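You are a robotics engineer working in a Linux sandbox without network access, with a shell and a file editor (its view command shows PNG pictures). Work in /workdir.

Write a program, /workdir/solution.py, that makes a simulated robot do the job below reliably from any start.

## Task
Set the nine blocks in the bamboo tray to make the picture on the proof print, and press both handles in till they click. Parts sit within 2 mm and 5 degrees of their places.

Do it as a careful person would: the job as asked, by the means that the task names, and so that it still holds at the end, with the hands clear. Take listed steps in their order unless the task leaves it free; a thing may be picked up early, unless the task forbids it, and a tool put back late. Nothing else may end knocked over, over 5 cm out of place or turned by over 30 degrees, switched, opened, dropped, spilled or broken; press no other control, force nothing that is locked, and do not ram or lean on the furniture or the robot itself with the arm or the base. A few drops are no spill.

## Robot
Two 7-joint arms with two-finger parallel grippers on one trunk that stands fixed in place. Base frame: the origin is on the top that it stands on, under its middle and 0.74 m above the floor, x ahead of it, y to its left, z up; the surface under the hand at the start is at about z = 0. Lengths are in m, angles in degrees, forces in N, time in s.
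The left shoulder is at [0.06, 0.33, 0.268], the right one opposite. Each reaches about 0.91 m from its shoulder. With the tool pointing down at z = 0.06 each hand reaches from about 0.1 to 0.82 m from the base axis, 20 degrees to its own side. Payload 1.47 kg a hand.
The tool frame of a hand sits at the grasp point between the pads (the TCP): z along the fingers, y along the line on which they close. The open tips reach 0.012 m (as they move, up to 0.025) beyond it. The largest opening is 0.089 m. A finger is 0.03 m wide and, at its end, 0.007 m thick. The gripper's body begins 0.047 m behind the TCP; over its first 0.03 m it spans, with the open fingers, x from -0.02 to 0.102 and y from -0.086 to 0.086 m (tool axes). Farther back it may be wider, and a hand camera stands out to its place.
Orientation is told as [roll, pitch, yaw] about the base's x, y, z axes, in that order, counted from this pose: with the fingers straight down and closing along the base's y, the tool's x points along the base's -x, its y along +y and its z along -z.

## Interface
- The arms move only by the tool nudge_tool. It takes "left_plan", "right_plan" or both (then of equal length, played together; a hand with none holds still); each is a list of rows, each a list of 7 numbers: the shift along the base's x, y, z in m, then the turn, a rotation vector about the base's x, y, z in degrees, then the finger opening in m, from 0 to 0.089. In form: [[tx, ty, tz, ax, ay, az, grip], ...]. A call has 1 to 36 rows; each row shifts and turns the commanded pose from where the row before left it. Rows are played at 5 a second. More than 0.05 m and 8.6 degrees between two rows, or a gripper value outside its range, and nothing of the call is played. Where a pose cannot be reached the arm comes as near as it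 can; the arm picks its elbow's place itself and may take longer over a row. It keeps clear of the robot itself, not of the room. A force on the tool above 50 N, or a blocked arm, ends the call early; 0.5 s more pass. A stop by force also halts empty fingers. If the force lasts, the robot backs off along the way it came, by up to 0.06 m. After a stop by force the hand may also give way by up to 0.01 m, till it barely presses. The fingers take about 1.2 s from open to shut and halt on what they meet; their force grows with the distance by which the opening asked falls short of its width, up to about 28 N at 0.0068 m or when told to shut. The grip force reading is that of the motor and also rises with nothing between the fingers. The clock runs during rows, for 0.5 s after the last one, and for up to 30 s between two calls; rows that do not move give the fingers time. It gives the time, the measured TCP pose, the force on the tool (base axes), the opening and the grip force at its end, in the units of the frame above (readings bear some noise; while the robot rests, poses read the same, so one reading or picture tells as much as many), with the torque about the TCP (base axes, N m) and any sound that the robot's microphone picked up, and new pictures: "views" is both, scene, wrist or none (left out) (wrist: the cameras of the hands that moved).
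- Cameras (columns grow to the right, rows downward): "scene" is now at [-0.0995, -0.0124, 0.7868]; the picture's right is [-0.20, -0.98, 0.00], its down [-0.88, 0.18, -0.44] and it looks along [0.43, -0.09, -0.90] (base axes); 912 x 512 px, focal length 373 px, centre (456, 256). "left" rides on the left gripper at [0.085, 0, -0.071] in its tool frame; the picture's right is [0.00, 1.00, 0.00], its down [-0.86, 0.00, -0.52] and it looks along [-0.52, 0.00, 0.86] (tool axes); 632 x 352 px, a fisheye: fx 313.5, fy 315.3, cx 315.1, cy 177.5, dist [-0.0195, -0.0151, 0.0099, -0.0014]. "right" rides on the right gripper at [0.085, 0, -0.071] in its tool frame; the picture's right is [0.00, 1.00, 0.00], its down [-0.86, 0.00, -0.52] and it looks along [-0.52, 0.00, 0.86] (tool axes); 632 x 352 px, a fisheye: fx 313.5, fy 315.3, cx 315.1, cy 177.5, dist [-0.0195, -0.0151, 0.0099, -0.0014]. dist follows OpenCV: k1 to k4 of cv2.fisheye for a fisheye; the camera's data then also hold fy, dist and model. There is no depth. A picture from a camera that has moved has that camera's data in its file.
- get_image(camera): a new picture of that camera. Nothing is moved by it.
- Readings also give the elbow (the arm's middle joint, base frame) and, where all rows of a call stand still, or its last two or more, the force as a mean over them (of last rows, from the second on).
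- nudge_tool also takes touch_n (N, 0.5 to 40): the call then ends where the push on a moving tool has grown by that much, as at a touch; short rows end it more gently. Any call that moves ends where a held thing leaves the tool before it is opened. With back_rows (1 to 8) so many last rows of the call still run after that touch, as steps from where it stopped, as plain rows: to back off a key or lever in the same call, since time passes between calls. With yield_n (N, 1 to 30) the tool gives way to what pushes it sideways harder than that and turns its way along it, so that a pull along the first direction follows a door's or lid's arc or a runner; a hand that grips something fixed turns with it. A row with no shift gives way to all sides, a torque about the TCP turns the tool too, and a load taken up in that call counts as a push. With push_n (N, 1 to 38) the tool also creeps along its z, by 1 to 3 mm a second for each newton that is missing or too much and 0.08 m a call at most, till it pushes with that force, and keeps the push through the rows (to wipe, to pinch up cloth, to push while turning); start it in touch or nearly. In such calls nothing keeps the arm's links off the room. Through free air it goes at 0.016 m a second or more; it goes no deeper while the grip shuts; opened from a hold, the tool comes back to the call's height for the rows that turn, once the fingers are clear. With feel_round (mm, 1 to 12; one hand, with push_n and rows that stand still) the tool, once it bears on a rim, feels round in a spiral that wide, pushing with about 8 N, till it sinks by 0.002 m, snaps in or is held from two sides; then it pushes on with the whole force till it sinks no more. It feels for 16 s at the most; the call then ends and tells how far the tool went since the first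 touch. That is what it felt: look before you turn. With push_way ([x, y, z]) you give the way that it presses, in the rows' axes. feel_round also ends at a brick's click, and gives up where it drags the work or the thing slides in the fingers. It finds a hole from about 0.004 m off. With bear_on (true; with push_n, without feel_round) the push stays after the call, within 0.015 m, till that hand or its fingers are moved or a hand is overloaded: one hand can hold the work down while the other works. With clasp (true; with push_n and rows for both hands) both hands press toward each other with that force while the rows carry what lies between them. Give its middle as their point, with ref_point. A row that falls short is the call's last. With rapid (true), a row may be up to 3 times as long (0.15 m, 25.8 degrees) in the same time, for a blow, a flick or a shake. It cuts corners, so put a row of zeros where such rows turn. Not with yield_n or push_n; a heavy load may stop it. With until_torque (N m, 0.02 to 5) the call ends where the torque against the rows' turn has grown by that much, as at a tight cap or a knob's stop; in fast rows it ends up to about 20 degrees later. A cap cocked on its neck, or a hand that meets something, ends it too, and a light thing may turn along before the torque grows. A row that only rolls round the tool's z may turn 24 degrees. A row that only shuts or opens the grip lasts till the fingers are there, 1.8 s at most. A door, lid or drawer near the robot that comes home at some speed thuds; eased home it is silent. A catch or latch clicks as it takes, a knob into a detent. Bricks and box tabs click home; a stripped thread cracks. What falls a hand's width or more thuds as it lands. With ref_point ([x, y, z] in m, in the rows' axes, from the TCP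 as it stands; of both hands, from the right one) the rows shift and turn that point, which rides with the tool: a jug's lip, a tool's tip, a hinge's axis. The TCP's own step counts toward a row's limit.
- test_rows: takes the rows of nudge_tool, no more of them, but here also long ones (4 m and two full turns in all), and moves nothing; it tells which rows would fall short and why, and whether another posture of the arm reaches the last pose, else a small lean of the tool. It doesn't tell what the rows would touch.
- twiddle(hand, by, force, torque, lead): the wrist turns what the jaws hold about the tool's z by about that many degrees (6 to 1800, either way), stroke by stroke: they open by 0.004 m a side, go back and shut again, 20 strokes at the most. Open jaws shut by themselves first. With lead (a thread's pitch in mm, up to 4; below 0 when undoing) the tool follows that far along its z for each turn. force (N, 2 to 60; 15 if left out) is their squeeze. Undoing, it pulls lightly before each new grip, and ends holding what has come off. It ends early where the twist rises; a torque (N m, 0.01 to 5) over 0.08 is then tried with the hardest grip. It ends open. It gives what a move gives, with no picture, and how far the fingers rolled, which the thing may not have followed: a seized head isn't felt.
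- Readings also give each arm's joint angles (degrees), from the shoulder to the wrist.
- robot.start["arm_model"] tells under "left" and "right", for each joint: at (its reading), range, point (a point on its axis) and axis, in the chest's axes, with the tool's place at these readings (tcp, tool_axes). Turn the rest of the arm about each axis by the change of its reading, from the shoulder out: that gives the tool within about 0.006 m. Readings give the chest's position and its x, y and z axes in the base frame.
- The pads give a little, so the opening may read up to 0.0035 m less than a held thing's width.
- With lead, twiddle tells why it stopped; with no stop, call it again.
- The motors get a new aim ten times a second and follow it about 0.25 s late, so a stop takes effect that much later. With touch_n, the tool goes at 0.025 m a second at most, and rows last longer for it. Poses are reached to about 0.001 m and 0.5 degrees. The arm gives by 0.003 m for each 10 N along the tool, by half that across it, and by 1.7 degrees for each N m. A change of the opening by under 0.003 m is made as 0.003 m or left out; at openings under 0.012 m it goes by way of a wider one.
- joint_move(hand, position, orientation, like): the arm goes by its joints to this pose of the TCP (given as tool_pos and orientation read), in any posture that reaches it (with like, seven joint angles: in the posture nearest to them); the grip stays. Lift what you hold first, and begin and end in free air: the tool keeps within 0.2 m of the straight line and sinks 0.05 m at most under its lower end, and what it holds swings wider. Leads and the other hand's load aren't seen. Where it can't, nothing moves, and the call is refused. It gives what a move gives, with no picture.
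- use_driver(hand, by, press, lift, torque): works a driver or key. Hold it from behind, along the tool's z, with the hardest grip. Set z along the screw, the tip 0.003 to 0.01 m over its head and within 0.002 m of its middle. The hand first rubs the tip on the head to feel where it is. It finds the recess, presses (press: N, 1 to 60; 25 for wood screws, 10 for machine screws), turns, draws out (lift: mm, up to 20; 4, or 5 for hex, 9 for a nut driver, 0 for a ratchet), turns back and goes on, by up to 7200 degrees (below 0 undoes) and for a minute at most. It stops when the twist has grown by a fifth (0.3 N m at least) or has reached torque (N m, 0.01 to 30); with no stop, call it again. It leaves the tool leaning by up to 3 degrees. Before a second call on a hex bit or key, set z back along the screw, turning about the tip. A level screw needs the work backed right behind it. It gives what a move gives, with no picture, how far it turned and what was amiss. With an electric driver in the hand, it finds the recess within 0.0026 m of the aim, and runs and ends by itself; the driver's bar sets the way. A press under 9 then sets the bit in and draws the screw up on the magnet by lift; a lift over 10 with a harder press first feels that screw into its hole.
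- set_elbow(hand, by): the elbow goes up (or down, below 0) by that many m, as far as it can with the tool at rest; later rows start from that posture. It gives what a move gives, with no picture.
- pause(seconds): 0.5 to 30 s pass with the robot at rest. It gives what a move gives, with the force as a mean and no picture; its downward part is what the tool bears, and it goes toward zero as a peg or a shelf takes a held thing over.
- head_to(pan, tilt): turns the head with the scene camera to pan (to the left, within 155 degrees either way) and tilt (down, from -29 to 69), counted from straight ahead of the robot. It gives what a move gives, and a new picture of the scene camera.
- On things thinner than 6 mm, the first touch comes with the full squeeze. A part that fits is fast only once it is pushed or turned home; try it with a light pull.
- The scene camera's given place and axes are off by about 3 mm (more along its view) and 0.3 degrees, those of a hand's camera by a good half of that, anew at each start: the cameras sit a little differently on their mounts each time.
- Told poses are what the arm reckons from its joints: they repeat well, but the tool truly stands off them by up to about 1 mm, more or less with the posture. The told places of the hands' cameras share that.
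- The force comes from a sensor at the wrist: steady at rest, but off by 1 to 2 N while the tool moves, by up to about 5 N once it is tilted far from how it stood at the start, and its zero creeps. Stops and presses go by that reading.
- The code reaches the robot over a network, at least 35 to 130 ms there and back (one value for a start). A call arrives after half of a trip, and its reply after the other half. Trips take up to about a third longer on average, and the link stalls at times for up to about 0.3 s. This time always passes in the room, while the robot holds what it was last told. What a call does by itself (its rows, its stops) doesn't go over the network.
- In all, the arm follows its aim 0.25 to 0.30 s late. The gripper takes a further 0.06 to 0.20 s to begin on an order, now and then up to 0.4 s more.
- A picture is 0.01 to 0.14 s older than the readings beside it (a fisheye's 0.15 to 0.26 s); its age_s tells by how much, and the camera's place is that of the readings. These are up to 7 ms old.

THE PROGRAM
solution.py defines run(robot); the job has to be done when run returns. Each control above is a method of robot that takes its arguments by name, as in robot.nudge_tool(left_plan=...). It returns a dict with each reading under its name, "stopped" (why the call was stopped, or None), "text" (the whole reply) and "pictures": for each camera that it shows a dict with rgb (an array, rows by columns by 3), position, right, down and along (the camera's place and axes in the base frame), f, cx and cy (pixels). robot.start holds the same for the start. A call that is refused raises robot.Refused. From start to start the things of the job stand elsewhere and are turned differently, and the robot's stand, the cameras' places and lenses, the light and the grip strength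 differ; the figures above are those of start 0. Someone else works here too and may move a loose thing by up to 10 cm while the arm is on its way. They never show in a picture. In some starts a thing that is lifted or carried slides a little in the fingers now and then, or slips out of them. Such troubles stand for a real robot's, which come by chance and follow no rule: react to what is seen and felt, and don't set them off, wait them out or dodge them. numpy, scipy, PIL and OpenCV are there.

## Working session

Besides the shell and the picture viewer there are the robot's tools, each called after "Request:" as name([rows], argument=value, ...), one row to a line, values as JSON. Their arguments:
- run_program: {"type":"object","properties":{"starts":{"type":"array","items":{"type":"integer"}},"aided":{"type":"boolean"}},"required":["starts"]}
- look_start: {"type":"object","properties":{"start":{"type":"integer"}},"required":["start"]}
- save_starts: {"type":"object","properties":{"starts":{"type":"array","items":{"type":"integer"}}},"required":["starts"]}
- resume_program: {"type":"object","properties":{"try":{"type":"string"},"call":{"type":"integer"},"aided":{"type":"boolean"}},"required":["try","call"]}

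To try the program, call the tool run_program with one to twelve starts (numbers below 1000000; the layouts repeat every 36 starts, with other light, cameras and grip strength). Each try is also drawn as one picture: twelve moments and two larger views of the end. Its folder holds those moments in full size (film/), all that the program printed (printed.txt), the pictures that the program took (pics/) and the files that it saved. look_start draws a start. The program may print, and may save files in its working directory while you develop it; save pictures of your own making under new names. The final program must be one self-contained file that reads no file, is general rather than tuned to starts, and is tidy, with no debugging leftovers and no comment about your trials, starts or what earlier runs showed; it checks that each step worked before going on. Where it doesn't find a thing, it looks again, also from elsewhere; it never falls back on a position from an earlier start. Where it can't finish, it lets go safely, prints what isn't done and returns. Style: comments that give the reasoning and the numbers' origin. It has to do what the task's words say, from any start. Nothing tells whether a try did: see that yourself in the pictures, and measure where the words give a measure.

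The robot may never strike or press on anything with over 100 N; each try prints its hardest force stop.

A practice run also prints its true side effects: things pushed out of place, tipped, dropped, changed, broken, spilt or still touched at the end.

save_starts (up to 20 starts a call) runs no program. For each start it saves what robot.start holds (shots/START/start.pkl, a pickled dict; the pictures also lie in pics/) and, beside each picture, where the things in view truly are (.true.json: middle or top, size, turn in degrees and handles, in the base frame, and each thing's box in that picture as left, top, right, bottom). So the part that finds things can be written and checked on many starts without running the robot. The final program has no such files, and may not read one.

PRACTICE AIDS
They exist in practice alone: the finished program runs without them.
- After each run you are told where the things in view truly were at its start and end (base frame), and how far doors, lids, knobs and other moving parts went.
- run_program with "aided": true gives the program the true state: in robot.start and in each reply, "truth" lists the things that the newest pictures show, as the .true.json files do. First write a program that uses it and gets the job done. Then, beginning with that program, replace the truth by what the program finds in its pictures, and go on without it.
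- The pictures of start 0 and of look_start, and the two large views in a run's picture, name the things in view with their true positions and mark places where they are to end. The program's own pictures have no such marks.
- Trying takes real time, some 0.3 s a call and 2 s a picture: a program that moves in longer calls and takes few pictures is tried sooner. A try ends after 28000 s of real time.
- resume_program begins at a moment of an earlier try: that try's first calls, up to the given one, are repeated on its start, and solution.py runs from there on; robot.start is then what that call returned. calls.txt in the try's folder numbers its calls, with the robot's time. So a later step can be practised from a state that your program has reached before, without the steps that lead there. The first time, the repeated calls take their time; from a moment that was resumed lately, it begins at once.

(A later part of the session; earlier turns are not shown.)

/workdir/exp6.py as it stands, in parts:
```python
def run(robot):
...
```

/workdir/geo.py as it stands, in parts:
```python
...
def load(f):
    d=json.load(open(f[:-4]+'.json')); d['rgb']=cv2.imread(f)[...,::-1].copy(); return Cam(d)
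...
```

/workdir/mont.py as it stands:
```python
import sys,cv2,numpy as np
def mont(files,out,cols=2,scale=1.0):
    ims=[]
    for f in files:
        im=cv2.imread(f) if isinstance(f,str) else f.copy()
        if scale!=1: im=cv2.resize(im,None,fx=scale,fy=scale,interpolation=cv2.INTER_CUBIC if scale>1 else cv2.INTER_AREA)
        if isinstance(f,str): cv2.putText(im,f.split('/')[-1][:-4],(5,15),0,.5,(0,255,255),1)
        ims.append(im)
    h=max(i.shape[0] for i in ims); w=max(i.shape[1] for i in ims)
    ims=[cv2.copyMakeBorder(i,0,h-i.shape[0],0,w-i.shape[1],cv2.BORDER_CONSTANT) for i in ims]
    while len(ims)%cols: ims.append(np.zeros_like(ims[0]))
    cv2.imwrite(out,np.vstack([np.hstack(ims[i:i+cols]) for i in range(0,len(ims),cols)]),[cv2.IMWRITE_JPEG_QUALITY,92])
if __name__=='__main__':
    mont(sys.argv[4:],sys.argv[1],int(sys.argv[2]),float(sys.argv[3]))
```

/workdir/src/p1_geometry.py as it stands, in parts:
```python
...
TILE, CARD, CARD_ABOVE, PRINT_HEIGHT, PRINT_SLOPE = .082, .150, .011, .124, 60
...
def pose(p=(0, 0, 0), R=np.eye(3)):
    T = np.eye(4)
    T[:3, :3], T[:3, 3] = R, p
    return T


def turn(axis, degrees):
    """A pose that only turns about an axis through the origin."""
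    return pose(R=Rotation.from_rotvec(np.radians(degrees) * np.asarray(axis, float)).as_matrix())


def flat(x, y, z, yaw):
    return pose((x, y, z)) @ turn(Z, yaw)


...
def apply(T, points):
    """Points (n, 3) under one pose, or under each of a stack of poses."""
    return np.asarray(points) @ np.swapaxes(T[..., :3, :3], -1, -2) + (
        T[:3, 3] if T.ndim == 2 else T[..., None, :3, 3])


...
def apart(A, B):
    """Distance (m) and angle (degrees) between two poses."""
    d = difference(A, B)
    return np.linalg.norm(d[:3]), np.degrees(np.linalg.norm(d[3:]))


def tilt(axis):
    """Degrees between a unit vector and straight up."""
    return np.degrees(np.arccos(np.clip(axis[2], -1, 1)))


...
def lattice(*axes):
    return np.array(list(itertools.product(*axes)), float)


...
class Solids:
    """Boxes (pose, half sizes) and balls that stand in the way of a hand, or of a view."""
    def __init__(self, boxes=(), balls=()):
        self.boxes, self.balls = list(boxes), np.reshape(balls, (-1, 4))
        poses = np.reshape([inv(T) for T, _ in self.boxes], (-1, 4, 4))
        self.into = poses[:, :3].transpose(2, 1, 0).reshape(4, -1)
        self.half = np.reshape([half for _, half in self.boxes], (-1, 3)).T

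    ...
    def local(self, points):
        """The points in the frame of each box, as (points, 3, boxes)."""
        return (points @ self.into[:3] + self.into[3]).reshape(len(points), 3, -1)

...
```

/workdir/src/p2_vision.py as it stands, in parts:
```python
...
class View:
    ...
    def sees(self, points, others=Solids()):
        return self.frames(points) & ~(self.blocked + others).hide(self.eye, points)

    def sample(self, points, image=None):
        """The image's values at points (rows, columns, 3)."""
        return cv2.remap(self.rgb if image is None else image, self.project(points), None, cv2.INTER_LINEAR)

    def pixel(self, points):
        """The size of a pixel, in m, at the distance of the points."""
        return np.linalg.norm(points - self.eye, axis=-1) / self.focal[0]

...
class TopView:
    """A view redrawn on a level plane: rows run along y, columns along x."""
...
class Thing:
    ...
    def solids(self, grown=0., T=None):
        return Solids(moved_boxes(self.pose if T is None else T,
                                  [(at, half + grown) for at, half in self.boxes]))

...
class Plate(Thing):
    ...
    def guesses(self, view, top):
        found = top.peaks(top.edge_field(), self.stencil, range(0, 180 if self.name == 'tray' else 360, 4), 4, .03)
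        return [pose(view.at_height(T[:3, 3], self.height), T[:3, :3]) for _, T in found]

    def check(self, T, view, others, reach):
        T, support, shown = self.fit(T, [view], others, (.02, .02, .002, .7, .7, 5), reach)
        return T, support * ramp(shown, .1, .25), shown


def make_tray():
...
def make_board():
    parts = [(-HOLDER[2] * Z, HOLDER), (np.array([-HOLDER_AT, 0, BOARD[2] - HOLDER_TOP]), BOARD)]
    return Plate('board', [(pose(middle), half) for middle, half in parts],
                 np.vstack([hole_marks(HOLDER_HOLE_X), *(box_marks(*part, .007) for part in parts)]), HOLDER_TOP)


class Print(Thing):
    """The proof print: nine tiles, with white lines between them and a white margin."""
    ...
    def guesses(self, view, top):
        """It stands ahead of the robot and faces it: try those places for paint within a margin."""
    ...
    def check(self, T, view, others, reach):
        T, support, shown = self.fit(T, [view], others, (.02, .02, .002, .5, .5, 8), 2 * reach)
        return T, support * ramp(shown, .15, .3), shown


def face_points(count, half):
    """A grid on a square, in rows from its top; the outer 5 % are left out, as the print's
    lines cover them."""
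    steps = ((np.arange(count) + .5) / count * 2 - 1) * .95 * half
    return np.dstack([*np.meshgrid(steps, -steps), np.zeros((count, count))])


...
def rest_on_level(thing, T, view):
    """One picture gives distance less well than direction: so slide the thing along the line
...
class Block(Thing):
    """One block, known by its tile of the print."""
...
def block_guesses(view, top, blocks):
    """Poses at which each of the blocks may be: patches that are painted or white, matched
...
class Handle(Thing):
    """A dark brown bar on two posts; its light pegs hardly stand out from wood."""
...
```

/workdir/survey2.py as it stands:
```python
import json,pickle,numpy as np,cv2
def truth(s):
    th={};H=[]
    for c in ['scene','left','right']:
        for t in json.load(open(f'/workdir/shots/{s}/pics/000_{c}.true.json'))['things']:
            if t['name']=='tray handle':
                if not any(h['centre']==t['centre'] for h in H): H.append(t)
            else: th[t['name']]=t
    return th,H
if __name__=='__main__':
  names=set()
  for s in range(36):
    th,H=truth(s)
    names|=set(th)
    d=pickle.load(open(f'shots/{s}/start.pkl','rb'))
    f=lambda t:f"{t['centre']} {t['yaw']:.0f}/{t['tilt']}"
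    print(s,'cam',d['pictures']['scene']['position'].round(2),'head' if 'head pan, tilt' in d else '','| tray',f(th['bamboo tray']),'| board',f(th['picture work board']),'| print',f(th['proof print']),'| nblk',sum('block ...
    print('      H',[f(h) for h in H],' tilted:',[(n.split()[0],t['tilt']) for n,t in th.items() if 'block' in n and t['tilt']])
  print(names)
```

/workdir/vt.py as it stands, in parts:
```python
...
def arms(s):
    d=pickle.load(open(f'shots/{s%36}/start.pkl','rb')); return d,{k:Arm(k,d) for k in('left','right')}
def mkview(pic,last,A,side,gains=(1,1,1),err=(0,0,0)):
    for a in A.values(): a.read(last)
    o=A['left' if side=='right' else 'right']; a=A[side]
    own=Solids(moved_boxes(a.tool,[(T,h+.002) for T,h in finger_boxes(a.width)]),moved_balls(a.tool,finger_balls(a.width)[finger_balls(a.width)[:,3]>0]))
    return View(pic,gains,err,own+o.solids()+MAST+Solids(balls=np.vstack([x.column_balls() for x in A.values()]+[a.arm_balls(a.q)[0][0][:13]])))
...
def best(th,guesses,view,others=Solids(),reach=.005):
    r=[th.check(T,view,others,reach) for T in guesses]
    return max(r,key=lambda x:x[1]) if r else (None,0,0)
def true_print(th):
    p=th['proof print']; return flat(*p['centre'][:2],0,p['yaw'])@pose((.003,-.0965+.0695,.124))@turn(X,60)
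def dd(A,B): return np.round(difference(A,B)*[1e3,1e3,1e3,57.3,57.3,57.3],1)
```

```bash
cd /workdir && sed -i 's/\.reshape(len(points), 3, -1)/.reshape(len(points), *self.half.shape)/' src/p1_geometry.py && sed -i 's/reshape(4, -1)$/reshape(4, 3 * len(poses))/' src/p1_geometry.py && cat >> vt.py <<'E'
def tiles_from(view,T,n=48):
    return [Block(r,c,view.sample(apply(T,face_points(n,TILE/2)+[(c-1)*TILE,(1-r)*TILE,0]))) for r in range(3) for c in range(3)]
COL='blue white yellow green red orange teal purple pink'.split()
def loadrun(run):
    s=int(run.split('start')[1]); d,A=arms(s); V=[]
    for f in sorted(glob.glob(run+'/v*.pkl')):
        x=pickle.load(open(f,'rb')); V.append((f.split('/')[-1][:-4],mkview(x['pic'],x['last'],A,x['side'])))
    return s,V
E
cat > t_all.py <<'E'
from vt import *
import multiprocessing as mp
cv2.setNumThreads(1)
def one(run):
    s,V=loadrun(run); th,H=truth(s); out=[]
    P=Print(); pv=[v for n,v in V if 'print' in n][0]
    P.pose,q,sh=P.check(true_print(th),pv,Solids(),.005); blocks=tiles_from(pv,P.pose)
    oth=P.solids(); tray=make_tray(); board=make_board(); h=Handle(1)
    for n,v in V:
        if 'print' in n: continue
        t0=time.time(); top=TopView(v,.022,oth); t1=time.time()
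        for thing,key in((tray,'bamboo tray'),(board,'picture work board')):
            T,q,sh=best(thing,thing.guesses(v,top),v,oth,.008); t=th[key]
            G=flat(*t['centre'][:2],thing.height,t['yaw'])@pose((.29*(thing is board),0,0))
            if thing is tray and apart(G,T)[1]>90: G=G@turn(Z,180)
            out.append((thing.name,s,n,q,sh,dd(G,T),v.sees(G[None,:3,3],oth)[0],v.pixel(G[:3,3]),T))
        t2=time.time()
        g=block_guesses(v,top,blocks); t3=time.time()
        for b,c in zip(blocks,COL):
            t=th[c+' picture block']; G=flat(*t['centre'],t['yaw']); vis=v.sees(apply(G,lattice((-.02,.02),(-.02,.02),[.006])),oth).all()
            T,q,sh=best(b,g[b],v,oth)
            if T is not None: T=rest_on_level(b,T,v); e=dd(G,T); e[3]=round(tilt(T[:3,2])-t['tilt'],1); e[4]=t['tilt']; e[5]=round((np.degrees(np.arctan2(T[1,0],T[0,0]))-t['yaw']+180)%360-180,1)
            else: e=np.full(6,np.nan)
            out.append((c,s,n,q,sh,e,vis,v.pixel(G[:3,3]),T))
        t4=time.time()
        res=sorted([h.check(T,v,oth,.005) for T in h.guesses(v,top)],key=lambda r:-r[1])
        for t in H:
            c=np.array(t['centre']); near=[r for r in res if np.linalg.norm(r[0][:3,3]-c)<.035]
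            vis=v.sees(c+lattice((-.03,.03),(-.03,.03),[0]),oth).all()
            if near: T,q,sh=near[0]; T=rest_on_level(h,T,v); e=np.r_[np.round((T[:3,3]-c)*1e3,1),round(tilt(T[:3,2])-t['tilt'],1),t['tilt'],0]
            else: T,q,sh,e=None,0,0,np.full(6,np.nan)
            out.append(('handle',s,n,q,sh,e,vis,v.pixel(c),T))
        far=[r for r in res if all(np.linalg.norm(r[0][:3,3]-t['centre'])>=.035 for t in H)]
        if far and len(H)==2: out.append(('nohandle',s,n,far[0][1],far[0][2],np.r_[far[0][0][:3,3],0,0,0],False,v.pixel(far[0][0][:3,3]),far[0][0]))
        t5=time.time()
    print(run,'times',np.diff([t0,t1,t2,t3,t4,t5]).round(2),flush=True)
    return out
if __name__=='__main__':
    runs=sorted(glob.glob('runs/009_*'))[:int(sys.argv[1])]
    with mp.Pool(2) as p: R=sum(p.map(one,runs,1),[])
    pickle.dump(R,open('tmp/R.pkl','wb'))
E
cat > t_rep.py <<'E'
import pickle,numpy as np,sys
np.set_printoptions(precision=1,suppress=True,linewidth=200)
R=pickle.load(open('tmp/R.pkl','rb')); thr=float(sys.argv[1]); show=sys.argv[2:]
def wrong(r):
    e=r[5]
    if r[0] in('tray','board'): return np.abs(e[:3]).max()>6 or abs(e[5])>2
    return np.abs(e[:3]).max()>7 or abs(e[5])>8 or abs(e[3])>(20 if r[0]=='handle' else 9)
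for n in dict.fromkeys(r[0] for r in R):
    rs=[r for r in R if r[0]==n]
    if n=='nohandle': print(n,np.sort([r[3] for r in rs])[::-1][:10].round(2).tolist()); continue
    acc=[r for r in rs if r[3]>thr]; good=[r for r in acc if not wrong(r)]; vis=[r for r in rs if r[6] and r[7]<.0014]
    cl=np.array([r[5] for r in good if r[7]<.00075]).reshape(-1,6)
    print('%-7s vis %d found %d | acc %d wrong %d | q good %.2f/%.2f | rms'%(n,len(vis),sum(r[3]>thr and not wrong(r) for r in vis),len(acc),len(acc)-len(good),np.percentile([r[3] for r in good],10),np.median([r[3] for r in good])),np.sqrt(np.mean([r[5]**2 for r in good],0))[[0,1,2,3,5]],'close',len(cl),np.sqrt(np.mean(cl**2,0))[[0,1,2,3,5]] if len(cl) else '')
    if n in show or 'all' in show:
        for r in rs:
            if (r[3]>thr and wrong(r)) or (r[6] and r[7]<.0014 and r[3]<=thr): print('     ',r[1],r[2],'q %.2f sh %.2f'%r[3:5],r[5],r[6],'px %.2f'%(r[7]*1e3))
E
export OMP_NUM_THREADS=1 OPENBLAS_NUM_THREADS=1; time python3 t_all.py 4 && python3 t_rep.py .55 all
```

```text
runs/009_start10 times [0.04 1.56 0.34 0.21 0.39]
runs/009_start1 times [0.03 1.69 0.25 0.36 0.05]
runs/009_start13 times [0.02 1.12 0.15 0.23 0.22]
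runs/009_start14 times [0.01 0.84 0.06 0.11 0.14]
tray    vis 14 found 13 | acc 25 wrong 1 | q good 0.71/0.82 | rms [1.8 2.4 1.7 0.2 0.3] close 0 
      1 v08_close_blue q 0.64 sh 0.76 [ 1.9 63.5 -2.2 -0.4  0.5  0.2] True px 0.83
board   vis 18 found 12 | acc 15 wrong 2 | q good 0.69/0.77 | rms [1.5 1.5 1.4 0.2 0.1] close 3 [1.2 1.4 1.5 0.3 0.1]
      1 v01_survey q 0.39 sh 0.65 [   0.4  323.3   -0.3   -0.3    0.2 -179.9] True px 1.25
      1 v05_close_tray q 0.37 sh 0.51 [ 29.8 128.   -2.9  -0.4   2.4 177.2] True px 0.57
      1 v06_close_tray q 0.49 sh 0.45 [-25.5 296.6   0.5  -0.4  -0.2 -91.5] True px 0.57
      1 v08_close_blue q 0.34 sh 0.44 [ 69.1 127.5  -0.7   0.6   0.4  88.3] True px 0.67
      10 v06_close_tray q 0.35 sh 0.42 [-63.   54.1  -4.2  -2.1  -1.3 -89.1] True px 0.74
      13 v05_close_tray q 0.58 sh 0.57 [  0.4   2.8  -0.3  -0.4   0.2 180. ] True px 0.70
      14 v08_survey q 0.64 sh 0.29 [-31.  287.5   0.1   0.   -0.1 -90.1] False px 1.73
blue    vis 12 found 8 | acc 12 wrong 2 | q good 0.92/0.96 | rms [1.7 1.9 0.9 1.7 0.3] close 2 [0.3 1.6 0.4 0.9 0.4]
      10 v00_survey q 1.00 sh 1.00 [ 0.4  0.2 -5.4 11.   0.  -1.3] True px 0.95
      13 v01_survey q 0.27 sh 1.00 [ 2.8  0.5  3.2  6.9  0.  -0.5] True px 0.95
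      13 v08_survey q 0.26 sh 0.99 [ 8.6  1.7 -3.3 18.3  0.  13.4] True px 1.17
      14 v00_survey q 1.00 sh 1.00 [-0.1 10.7 -9.6  2.6  0.   2. ] True px 1.20
white   vis 12 found 10 | acc 15 wrong 5 | q good 0.78/1.00 | rms [2.9 1.5 2.5 0.9 1.1] close 3 [2.2 1.5 4.4 0.8 0.3]
      1 v01_survey q 0.99 sh 1.00 [-0.2  9.3 -9.5  2.7  0.   0.9] True px 1.22
      1 v09_survey q 0.67 sh 0.71 [ 1.9 -0.  -8.3  5.   0.   0.2] False px 0.95
      10 v08_survey q 1.00 sh 1.00 [ 4.9  2.4 -9.8  2.1  0.   1. ] True px 1.05
      10 v09_survey q 0.95 sh 1.00 [  7.9   3.4 -10.3   1.7   0.    1.5] True px 1.57
      10 v14_close_orange q 0.74 sh 0.87 [-17.9  -4.8   4.2   7.9   0.   12. ] False px 1.15
yellow  vis 12 found 7 | acc 15 wrong 6 | q good 0.93/1.00 | rms [1.8 2.1 1.8 1.2 0.5] close 3 [1.2 1.7 3.  0.9 0.4]
      10 v01_survey q 1.00 sh 1.00 [ 0.3  3.2 -9.   4.6  0.  -1.9] True px 1.04
      10 v08_survey q 1.00 sh 1.00 [  6.7   1.1 -10.3   1.3   0.   -0.3] True px 1.13
      10 v10_survey q 0.98 sh 1.00 [-2.1  3.1 -6.3 10.   0.   0.5] True px 0.96
      10 v12_close_white q 1.00 sh 0.77 [  8.5  -1.2 -10.3   1.3   0.   -0.4] False px 0.73
      10 v13_close_red q 1.00 sh 1.00 [  5.1  -2.7 -10.2   1.6   0.    0.1] True px 0.61
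      14 v10_survey q 1.00 sh 1.00 [ 1.8  2.4 -5.8  9.9  0.   1.1] True px 0.92
green   vis 11 found 11 | acc 13 wrong 1 | q good 0.99/1.00 | rms [1.8 2.6 0.9 1.7 0.6] close 2 [1.7 1.6 0.5 1.  0.3]
      14 v00_survey q 0.79 sh 0.64 [11.2 -8.5 11.9  1.6  0.   0.2] False px 1.43
red     vis 13 found 7 | acc 14 wrong 7 | q good 0.89/0.95 | rms [2.  1.7 2.5 1.5 2. ] close 2 [1.5 1.8 4.5 1.1 0.2]
      1 v10_survey q 0.81 sh 1.00 [-7.6 -1.   0.4  0.4 16.  -2.8] True px 1.51
      1 v14_close_yellow q 0.96 sh 1.00 [ 0.1  2.3 -9.7 -1.4 16.  -0.6] True px 0.53
      10 v08_survey q 1.00 sh 1.00 [  6.1   2.6 -10.2   1.7   0.    0.7] True px 1.27
      10 v10_survey q 0.99 sh 1.00 [ -1.2   6.4 -10.6   0.8   0.   -0.5] True px 1.09
      10 v12_close_white q 1.00 sh 1.00 [ 8.8  2.4 -9.6  2.9  0.  -0.9] True px 0.82
      10 v13_close_red q 1.00 sh 1.00 [  5.5   1.  -10.6   0.8   0.   -0.4] True px 0.58
      14 v08_survey q 1.00 sh 1.00 [  3.9   6.4 -10.3   1.3   0.    0.4] True px 1.08
orange  vis 10 found 9 | acc 11 wrong 1 | q good 0.99/1.00 | rms [2.  2.7 2.3 1.4 0.7] close 2 [1.4 2.4 4.9 0.8 0.2]
      10 v09_survey q 0.52 sh 1.00 [ 1.1 -2.1  1.7  3.6  0.  -0.1] True px 1.02
      10 v10_survey q 0.92 sh 1.00 [25.9  1.7 12.3  2.4  0.   1.7] True px 1.67
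teal    vis 12 found 12 | acc 16 wrong 0 | q good 1.00/1.00 | rms [2.3 1.6 1.5 1.7 1.6] close 4 [0.6 1.  0.7 1.2 0.6]
purple  vis 10 found 8 | acc 11 wrong 2 | q good 0.70/0.91 | rms [1.3 2.4 3.4 1.7 0.4] close 4 [1.  2.6 4.9 1.4 0.4]
      1 v09_survey q 0.94 sh 1.00 [ 4.5 -1.6 -9.3  3.7  0.   0.6] True px 1.12
      1 v10_survey q 0.79 sh 1.00 [ 6.1  0.7 -9.6  3.2  0.  -0.9] True px 1.32
pink    vis 8 found 5 | acc 10 wrong 5 | q good 0.73/1.00 | rms [3.3 1.6 2.9 4.  0.6] close 1 [4.  0.1 6.3 0.3 0.4]
      10 v08_survey q 1.00 sh 1.00 [  5.3   0.8 -10.3   1.3   0.   -0.7] True px 1.00
      10 v10_survey q 1.00 sh 1.00 [ -2.9   3.8 -10.5   1.    0.   -0.6] True px 1.03
      14 v01_survey q 0.57 sh 0.87 [ -3.7   2.6  -4.5  16.4   0.  -35.5] False px 1.57
      14 v08_survey q 0.59 sh 1.00 [ 2.7  2.3 -5.8  9.4  0.  -2.5] True px 0.98
      14 v09_survey q 0.63 sh 1.00 [-0.3  1.9 -2.8 16.3  0.  -3.3] True px 1.41
handle  vis 29 found 20 | acc 28 wrong 7 | q good 0.71/0.84 | rms [2.1 2.2 1.9 3.8 0. ] close 9 [1.1 1.7 2.3 3.4 0. ]
      1 v00_survey q 0.87 sh 1.00 [-0.5 -2.4 -8.3 -5.6 90.   0. ] True px 1.14
      1 v02_survey q 0.84 sh 0.85 [ 7.1 -7.7 -8.8 -0.7 90.   0. ] False px 1.55
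      1 v06_close_tray q 0.00 sh 0.00 [nan nan nan nan nan nan] True px 0.57
      1 v07_close_teal q 0.68 sh 0.74 [ 8.1 -5.3 -9.4  4.8  0.   0. ] False px 0.77
      1 v08_close_blue q 0.76 sh 0.84 [-8.8 -3.4 -6.7  4.9  0.   0. ] False px 0.59
      10 v06_close_tray q 0.63 sh 0.88 [ 16.9 -23.2  14.4  -0.5  66.    0. ] False px 0.95
      10 v06_close_tray q 0.53 sh 1.00 [ 2.4 -5.3  7.8 -8.4 90.   0. ] True px 0.61
      13 v00_survey q 0.42 sh 1.00 [  4.4 -22.2 -12.8  79.5   8.    0. ] True px 1.05
      13 v03_survey q 0.70 sh 1.00 [22.1 -4.2  6.5 86.4 90.   0. ] True px 1.21
      13 v03_survey q 0.00 sh 0.00 [nan nan nan nan nan nan] True px 1.29
      14 v00_survey q 0.81 sh 0.72 [ 7.7 -9.4 14.3 24.8 89.   0. ] False px 1.60
      14 v00_survey q 0.43 sh 1.00 [ 6.2 -4.6  2.   1.8 85.   0. ] True px 0.95
      14 v03_survey q 0.49 sh 1.00 [  2.9  -3.7  19.6 -69.5  85.    0. ] True px 1.02
      14 v09_survey q 0.54 sh 1.00 [-3.4  6.5 -1.8  8.1 89.   0. ] True px 1.18
nohandle [0.78, 0.76, 0.74, 0.74, 0.72, 0.68, 0.66, 0.66, 0.64, 0.64]
real	1m0.137s
user	1m51.894s
sys	0m2.499s
```

```bash
cd /workdir && ls && wc -l src/*.py && cat src/p1_geometry.py
```

```text
build.py
exp1.py
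exp2.py
exp3.py
exp4.py
exp5.py
exp6.py
explib.py
geo.py
lib0.py
mont.py
pics
runs
shots
solution.py
src
start0
survey.py
survey2.py
t_all.py
t_carve.py
t_cast.py
t_kin.py
t_motion.py
t_print.py
t_rect.py
t_rep.py
tmp
vt.py
  295 src/p1_geometry.py
  453 src/p2_vision.py
  195 src/p3_motion.py
  943 total
import itertools

import cv2
import numpy as np
from scipy.sparse.csgraph import dijkstra
from scipy.spatial.distance import cdist
from scipy.spatial.transform import Rotation

# ------------------------------------------------------------------------------------------
# The parts, in m, as measured in rectified close-up pictures
# ------------------------------------------------------------------------------------------
BLOCK = np.array([.023, .023, .006])     # half sizes; a block's frame is at its middle, with the
#                                          picture on +z, its right along +x and its top along +y
TRAY = np.array([.124, .098, .008])      # half sizes; the tray's frame is on its top face
POCKET, PITCH, POCKET_DEPTH = .0236, .060, .004          # half width: 0.6 mm of play a side
HOLE_X, HOLE_Y, HOLE_R = .108, .040, .00425
BOARD = np.array([.350, .125, .0055])    # half sizes; the board's frame is on top of the holder,
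HOLDER = np.array([.0445, .054, .005])   # a plate with four holes near the board's +x end
HOLDER_AT, HOLDER_HOLE_X = .290, .028
BOARD_TOP = 2 * BOARD[2]
HOLDER_TOP, TRAY_TOP = BOARD_TOP + 2 * HOLDER[2], BOARD_TOP + 2 * TRAY[2]
# The print is a square card that leans back; its frame is at the middle of its picture.
TILE, CARD, CARD_ABOVE, PRINT_HEIGHT, PRINT_SLOPE = .082, .150, .011, .124, 60
# A handle's frame is at its middle, y along the bar, z up when it stands.
BAR_AT, BAR, BAR_ROUND = np.array([0, 0, .0155]), np.array([.007, .052, .0065]), .002
POST_Z, POST = -.0025, np.array([.0068, .0068, .0115])
PEG_R, PEG_LENGTH, HANDLE_FOOT = .004, .008, -.022

X, Y, Z = np.eye(3)
DOWN = np.diag([-1., 1., -1.])           # the tool's axes at orientation [0, 0, 0]


# ------------------------------------------------------------------------------------------
# Poses (4 x 4 matrices) and solids
# ------------------------------------------------------------------------------------------
def pose(p=(0, 0, 0), R=np.eye(3)):
    T = np.eye(4)
    T[:3, :3], T[:3, 3] = R, p
    return T


def turn(axis, degrees):
    """A pose that only turns about an axis through the origin."""
    return pose(R=Rotation.from_rotvec(np.radians(degrees) * np.asarray(axis, float)).as_matrix())


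def flat(x, y, z, yaw):
    return pose((x, y, z)) @ turn(Z, yaw)


def inv(T):
    return pose(-T[:3, 3] @ T[:3, :3], T[:3, :3].T)


def apply(T, points):
    """Points (n, 3) under one pose, or under each of a stack of poses."""
    return np.asarray(points) @ np.swapaxes(T[..., :3, :3], -1, -2) + (
        T[:3, 3] if T.ndim == 2 else T[..., None, :3, 3])


def shifted(T, by):
    return pose(by) @ T


def varied(T, x):
    """T shifted by x[:3] and turned about its own origin by the rotation vector x[3:] (rad)."""
    return pose(T[:3, 3] + x[:3], Rotation.from_rotvec(x[3:]).as_matrix() @ T[:3, :3])


def difference(A, B):
    """The x for which varied(A, x) is B."""
    return np.r_[B[:3, 3] - A[:3, 3], Rotation.from_matrix(B[:3, :3] @ A[:3, :3].T).as_rotvec()]


def apart(A, B):
    """Distance (m) and angle (degrees) between two poses."""
    d = difference(A, B)
    return np.linalg.norm(d[:3]), np.degrees(np.linalg.norm(d[3:]))


def tilt(axis):
    """Degrees between a unit vector and straight up."""
    return np.degrees(np.arccos(np.clip(axis[2], -1, 1)))


def unit(v):
    return v / np.maximum(np.linalg.norm(v, axis=-1, keepdims=True), 1e-12)


def lattice(*axes):
    return np.array(list(itertools.product(*axes)), float)


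def ball_row(a, b, radius, n):
    return np.c_[np.linspace(a, b, n), np.full(n, radius)]


def dots(points):
    """Points as balls (x, y, z, radius) of no size."""
    return np.c_[points, np.zeros(len(points))]


def moved_balls(T, balls):
    centres = apply(T, balls[:, :3])
    return np.concatenate([centres, np.broadcast_to(balls[:, 3:], centres.shape[:-1] + (1,))], -1)


def moved_boxes(T, boxes):
    return [(T @ at, half) for at, half in boxes]


class Solids:
    """Boxes (pose, half sizes) and balls that stand in the way of a hand, or of a view."""

    def __init__(self, boxes=(), balls=()):
        self.boxes, self.balls = list(boxes), np.reshape(balls, (-1, 4))
        poses = np.reshape([inv(T) for T, _ in self.boxes], (-1, 4, 4))
        self.into = poses[:, :3].transpose(2, 1, 0).reshape(4, 3 * len(poses))
        self.half = np.reshape([half for _, half in self.boxes], (-1, 3)).T

    def __add__(self, other):
        return Solids(self.boxes + other.boxes, np.vstack([self.balls, other.balls]))

    def local(self, points):
        """The points in the frame of each box, as (points, 3, boxes)."""
        return (points @ self.into[:3] + self.into[3]).reshape(len(points), *self.half.shape)

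    def gap(self, balls):
        """The least distance to any solid, for each set (..., n, 4) of balls."""
        every = balls.reshape(-1, 4)
        d = np.abs(self.local(every[:, :3])) - self.half
        to_boxes = np.sqrt((np.maximum(d, 0) ** 2).sum(1)) + np.minimum(d.max(1), 0)
        to_balls = cdist(every[:, :3], self.balls[:, :3]) - self.balls[:, 3]
        least = np.minimum(to_boxes.min(1, initial=1), to_balls.min(1, initial=1))
        return (least - every[:, 3]).reshape(balls.shape[:-1]).min(-1)

    def hide(self, eye, points):
        """For each point: does the line from the eye to it pass through a solid?"""
        start = self.local(eye[None])
        way = self.local(points) - start + 1e-12
        a, b = (-self.half - start) / way, (self.half - start) / way
        enters, leaves = np.minimum(a, b).max(1), np.maximum(a, b).min(1)
        to = self.balls[:, :3] - eye
        along = unit(points - eye) @ to.T
        near = np.clip(along, 0, np.linalg.norm(points - eye, axis=1, keepdims=True))
        return (((enters < leaves) & (enters < 1) & (leaves > 0)).any(1)
                | ((to ** 2).sum(1) - 2 * near * along + near ** 2 < self.balls[:, 3] ** 2).any(1))


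# ------------------------------------------------------------------------------------------
# The robot's shape and kinematics
# ------------------------------------------------------------------------------------------
# Link offsets: robot.start["arm_model"] wound back to all joints at zero, where the axes
# are z, y, z, y, z, y, z. The left arm counts its z joints the other way round.
UPPER, FORE, WRIST = np.array([[.0525, 0, .293], [-.0775, 0, .3425], [-.076, 0, .2468]])
FLIP = np.diag([-1., -1., 1.])
CAMERA_AT = np.array([.085, 0, -.071])                   # in the tool's frame
CAMERA_AXES = np.array([[0, 1, 0], [-.8564, 0, -.5163], [-.5163, 0, .8564]]).T

# Outlines as balls (x, y, z, radius), laid over side views of the robot. These are links 2 to 6
# of the right arm, each in its own frame; the left arm is its mirror image.
LINK_BALLS = [
    np.vstack([ball_row((0, .07, 0), (0, .07, .11), .049, 3), [[0, .03, 0, .05], [0, .02, .115, .05]]]),
    np.vstack([ball_row((0, 0, .16), (.015, 0, .225), .048, 2), [[.0525, .005, .293, .054]]]),
    np.vstack([ball_row((0, -.075, 0), (-.0775, -.075, .085), .049, 3),
               ball_row((-.0775, -.025, .085), (-.0775, 0, .145), .048, 2)]),
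    np.vstack([ball_row((0, 0, -.15), (0, -.015, -.11), .043, 2),
               ball_row((0, -.05, -.07), (0, -.058, 0), .037, 3)]),
    np.vstack([ball_row((-.076, 0, .075), (-.076, 0, -.015), .043, 4),
               [[-.035, 0, .01, .045], [0, 0, 0, .038]]])]
BODY_BALLS = np.vstack([ball_row((0, -.032, -.068), (0, .032, -.068), .027, 4),
                        ball_row((0, -.022, -.100), (0, .022, -.100), .035, 3),
                        ball_row((0, -.014, -.135), (0, .014, -.135), .040, 2),
                        ball_row((-.043, 0, -.092), (-.043, 0, -.110), .019, 2),
                        ball_row((.048, 0, -.113), (.072, 0, -.098), .012, 3),
                        [[.093, 0, -.081, .021]]])
# The mast between the arms: a foot, a bracket that juts forward and a pole that leans back.
MAST = Solids([(pose((-.016, 0, .096)), np.array([.094, .026, .014]))],
              np.vstack([ball_row((0, 0, 0), (0, 0, .035), .053, 3),
                         ball_row((0, 0, .1), (-.16, 0, .72), .024, 26),
                         ball_row((-.15, 0, .72), (-.12, 0, .85), .085, 3)]))


def tip_reach(width):
    """How far the finger tips stand beyond the TCP (touched down on the table at each opening)."""
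    return float(np.interp(width, [0, .014, .030, .046, .058, .070, .089],
                           [.0250, .0252, .0250, .0235, .0215, .0188, .0123]))


def finger_boxes(width):
    """The fingers in the tool's frame: a thin end, and a thicker part 8 mm farther back."""
    tip = tip_reach(width)
    return [box for s in (-1, 1) for box in (
        (pose((0, s * (width / 2 + .0035), tip - .020)), np.array([.015, .0035, .020])),
        (pose((0, s * (width / 2 + .0060), tip - .026)), np.array([.015, .0060, .018])))]


def finger_balls(width):
    """Points on the fingers' edges, and balls on their linkages, in the tool's frame."""
    tip, inner = tip_reach(width), width / 2
    across = np.linspace(-.015, .015, 7)
    points = np.vstack([lattice(across[1:-1], (inner, inner + .007), [tip]),
                        lattice(across[::6], (inner, inner + .007), [tip - .002]),
                        lattice(across[::2], (inner, inner + .012), tip - np.array([.009, .02, .035]))])
    knuckle = (0, np.interp(width, [.014, .059, .089], [.046, .064, .074]),
               np.interp(width, [.014, .059, .089], [-.046, -.056, -.067]))
    one = np.vstack([dots(points), ball_row((0, inner + .009, tip - .05), knuckle, .014, 3)])
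    return np.vstack([one, one * [1, -1, 1, 1]])


def axis_turns(axis, angles):
    """A stack of rotation matrices about the y (1) or z (2) axis."""
    i, j = (2, 0) if axis == 1 else (0, 1)
    R = np.zeros((len(angles), 3, 3))
    R[:, axis, axis] = 1
    R[:, i, i] = R[:, j, j] = np.cos(angles)
    R[:, j, i] = np.sin(angles)
    R[:, i, j] = -R[:, j, i]
    return R


def stacked(p, R):
    T = np.tile(np.eye(4), (len(R), 1, 1))
    T[:, :3, :3], T[:, :3, 3] = R, p
    return T


class Kinematics:
    """One arm. Joint angles are in degrees, as the robot reads them."""

    def __init__(self, side, start):
        model = start['arm_model'][side]
        self.shoulder = np.add(start['chest position'], model['point'][0])
        self.signs = np.where(np.arange(7) % 2 == 0, np.sign(model['axis'][0][2]), 1.)
        self.low, self.high = np.array(model['range']).T
        self.link_balls = [balls * [1, self.signs[0], 1, 1] for balls in LINK_BALLS]

    def links(self, q):
        """Poses of links 2 to 6 and of the tool, for postures (n, 7)."""
        a = np.radians(np.atleast_2d(q) * self.signs).T
        R = list(itertools.accumulate((axis_turns(2 - j % 2, a[j]) for j in range(7)), np.matmul))
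        elbow = self.shoulder + R[2] @ UPPER
        wrist = elbow + R[3] @ FORE
        return [stacked(p, r) for p, r in (
            (self.shoulder, R[1]), (self.shoulder, R[2]), (elbow, R[3]), (wrist, R[4]),
            (wrist, R[5]), (wrist + R[5] @ WRIST, R[6] @ FLIP))]

    def solve(self, T, step=3.):
        """All postures (n, 7) that reach T, for the last joint in steps. That joint fixes the
        wrist point, its distance the elbow angle, and the right angle between the fifth and
        the sixth axis the elbow's swivel (two ways); the shoulder can follow in two ways."""
        a7 = np.radians(np.arange(self.low[6] + 1, self.high[6], step))
        R6 = T[:3, :3] @ FLIP @ axis_turns(2, -a7)
        reach = T[:3, 3] - R6 @ WRIST - self.shoulder
        upper, fore = np.linalg.norm(UPPER), np.linalg.norm(FORE)
        bend = ((reach ** 2).sum(1) - upper ** 2 - fore ** 2) / (2 * upper * fore)
        a4 = (np.arccos(np.clip(bend, -1, 1)) + np.arctan2(UPPER[0], UPPER[2])
              - np.arctan2(FORE[0], FORE[2]))
        R4 = axis_turns(1, a4)
        local = UPPER + R4 @ FORE
        lean = np.arctan2(local[:, 0], local[:, 2])[:, None]
        n, sixth = unit(reach), R6[:, :, 1]
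        c = (n * sixth).sum(1)
        e = unit(sixth - c[:, None] * n)
        k = -c / np.sqrt(1 - c ** 2 + 1e-12) / np.tan(a4 - lean[:, 0])
        possible = (np.abs(bend) < 1) & (np.abs(k) < 1)
        found = []
        for swivel in (-1, 1):
            m = k[:, None] * e + swivel * np.sqrt(np.clip(1 - k ** 2, 0, 1))[:, None] * np.cross(n, e)
            R3 = np.stack([np.sin(lean) * n + np.cos(lean) * m, np.cross(n, m),
                           np.cos(lean) * n - np.sin(lean) * m], -1)
            R = np.swapaxes(R3 @ R4, 1, 2) @ R6
            a5, a6 = np.arctan2(-R[:, 0, 1], R[:, 1, 1]), np.arctan2(-R[:, 2, 0], R[:, 2, 2])
            for s in (-1, 1):
                a = np.c_[np.arctan2(s * R3[:, 1, 2], s * R3[:, 0, 2]),
                          s * np.arccos(np.clip(R3[:, 2, 2], -1, 1)),
                          np.arctan2(s * R3[:, 2, 1], -s * R3[:, 2, 0]), a4, a5, a6, a7]
                found.append(np.degrees(a[possible]) * self.signs)
        q = np.vstack(found)
        return q[self.slack(q) > 0]

    def slack(self, q):
        """Degrees to the nearest joint limit."""
        return np.minimum(q - self.low, self.high - q).min(-1)

    def arm_balls(self, q):
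        """The moving links as balls (postures, balls, 4), and the tool's poses."""
        *links, tool = self.links(q)
        return np.concatenate([moved_balls(*pair) for pair in zip(links, self.link_balls)], 1), tool

    def column_balls(self):
        """The column that carries the shoulder, its flange and the plugs at its back."""
        foot = self.shoulder * [1, 1, 0]
        return np.vstack([ball_row(foot, self.shoulder, .049, 9), [[*foot, .064]],
                          ball_row(foot + [-.05, 0, .02], foot + [-.08, 0, .02], .032, 2)])
```

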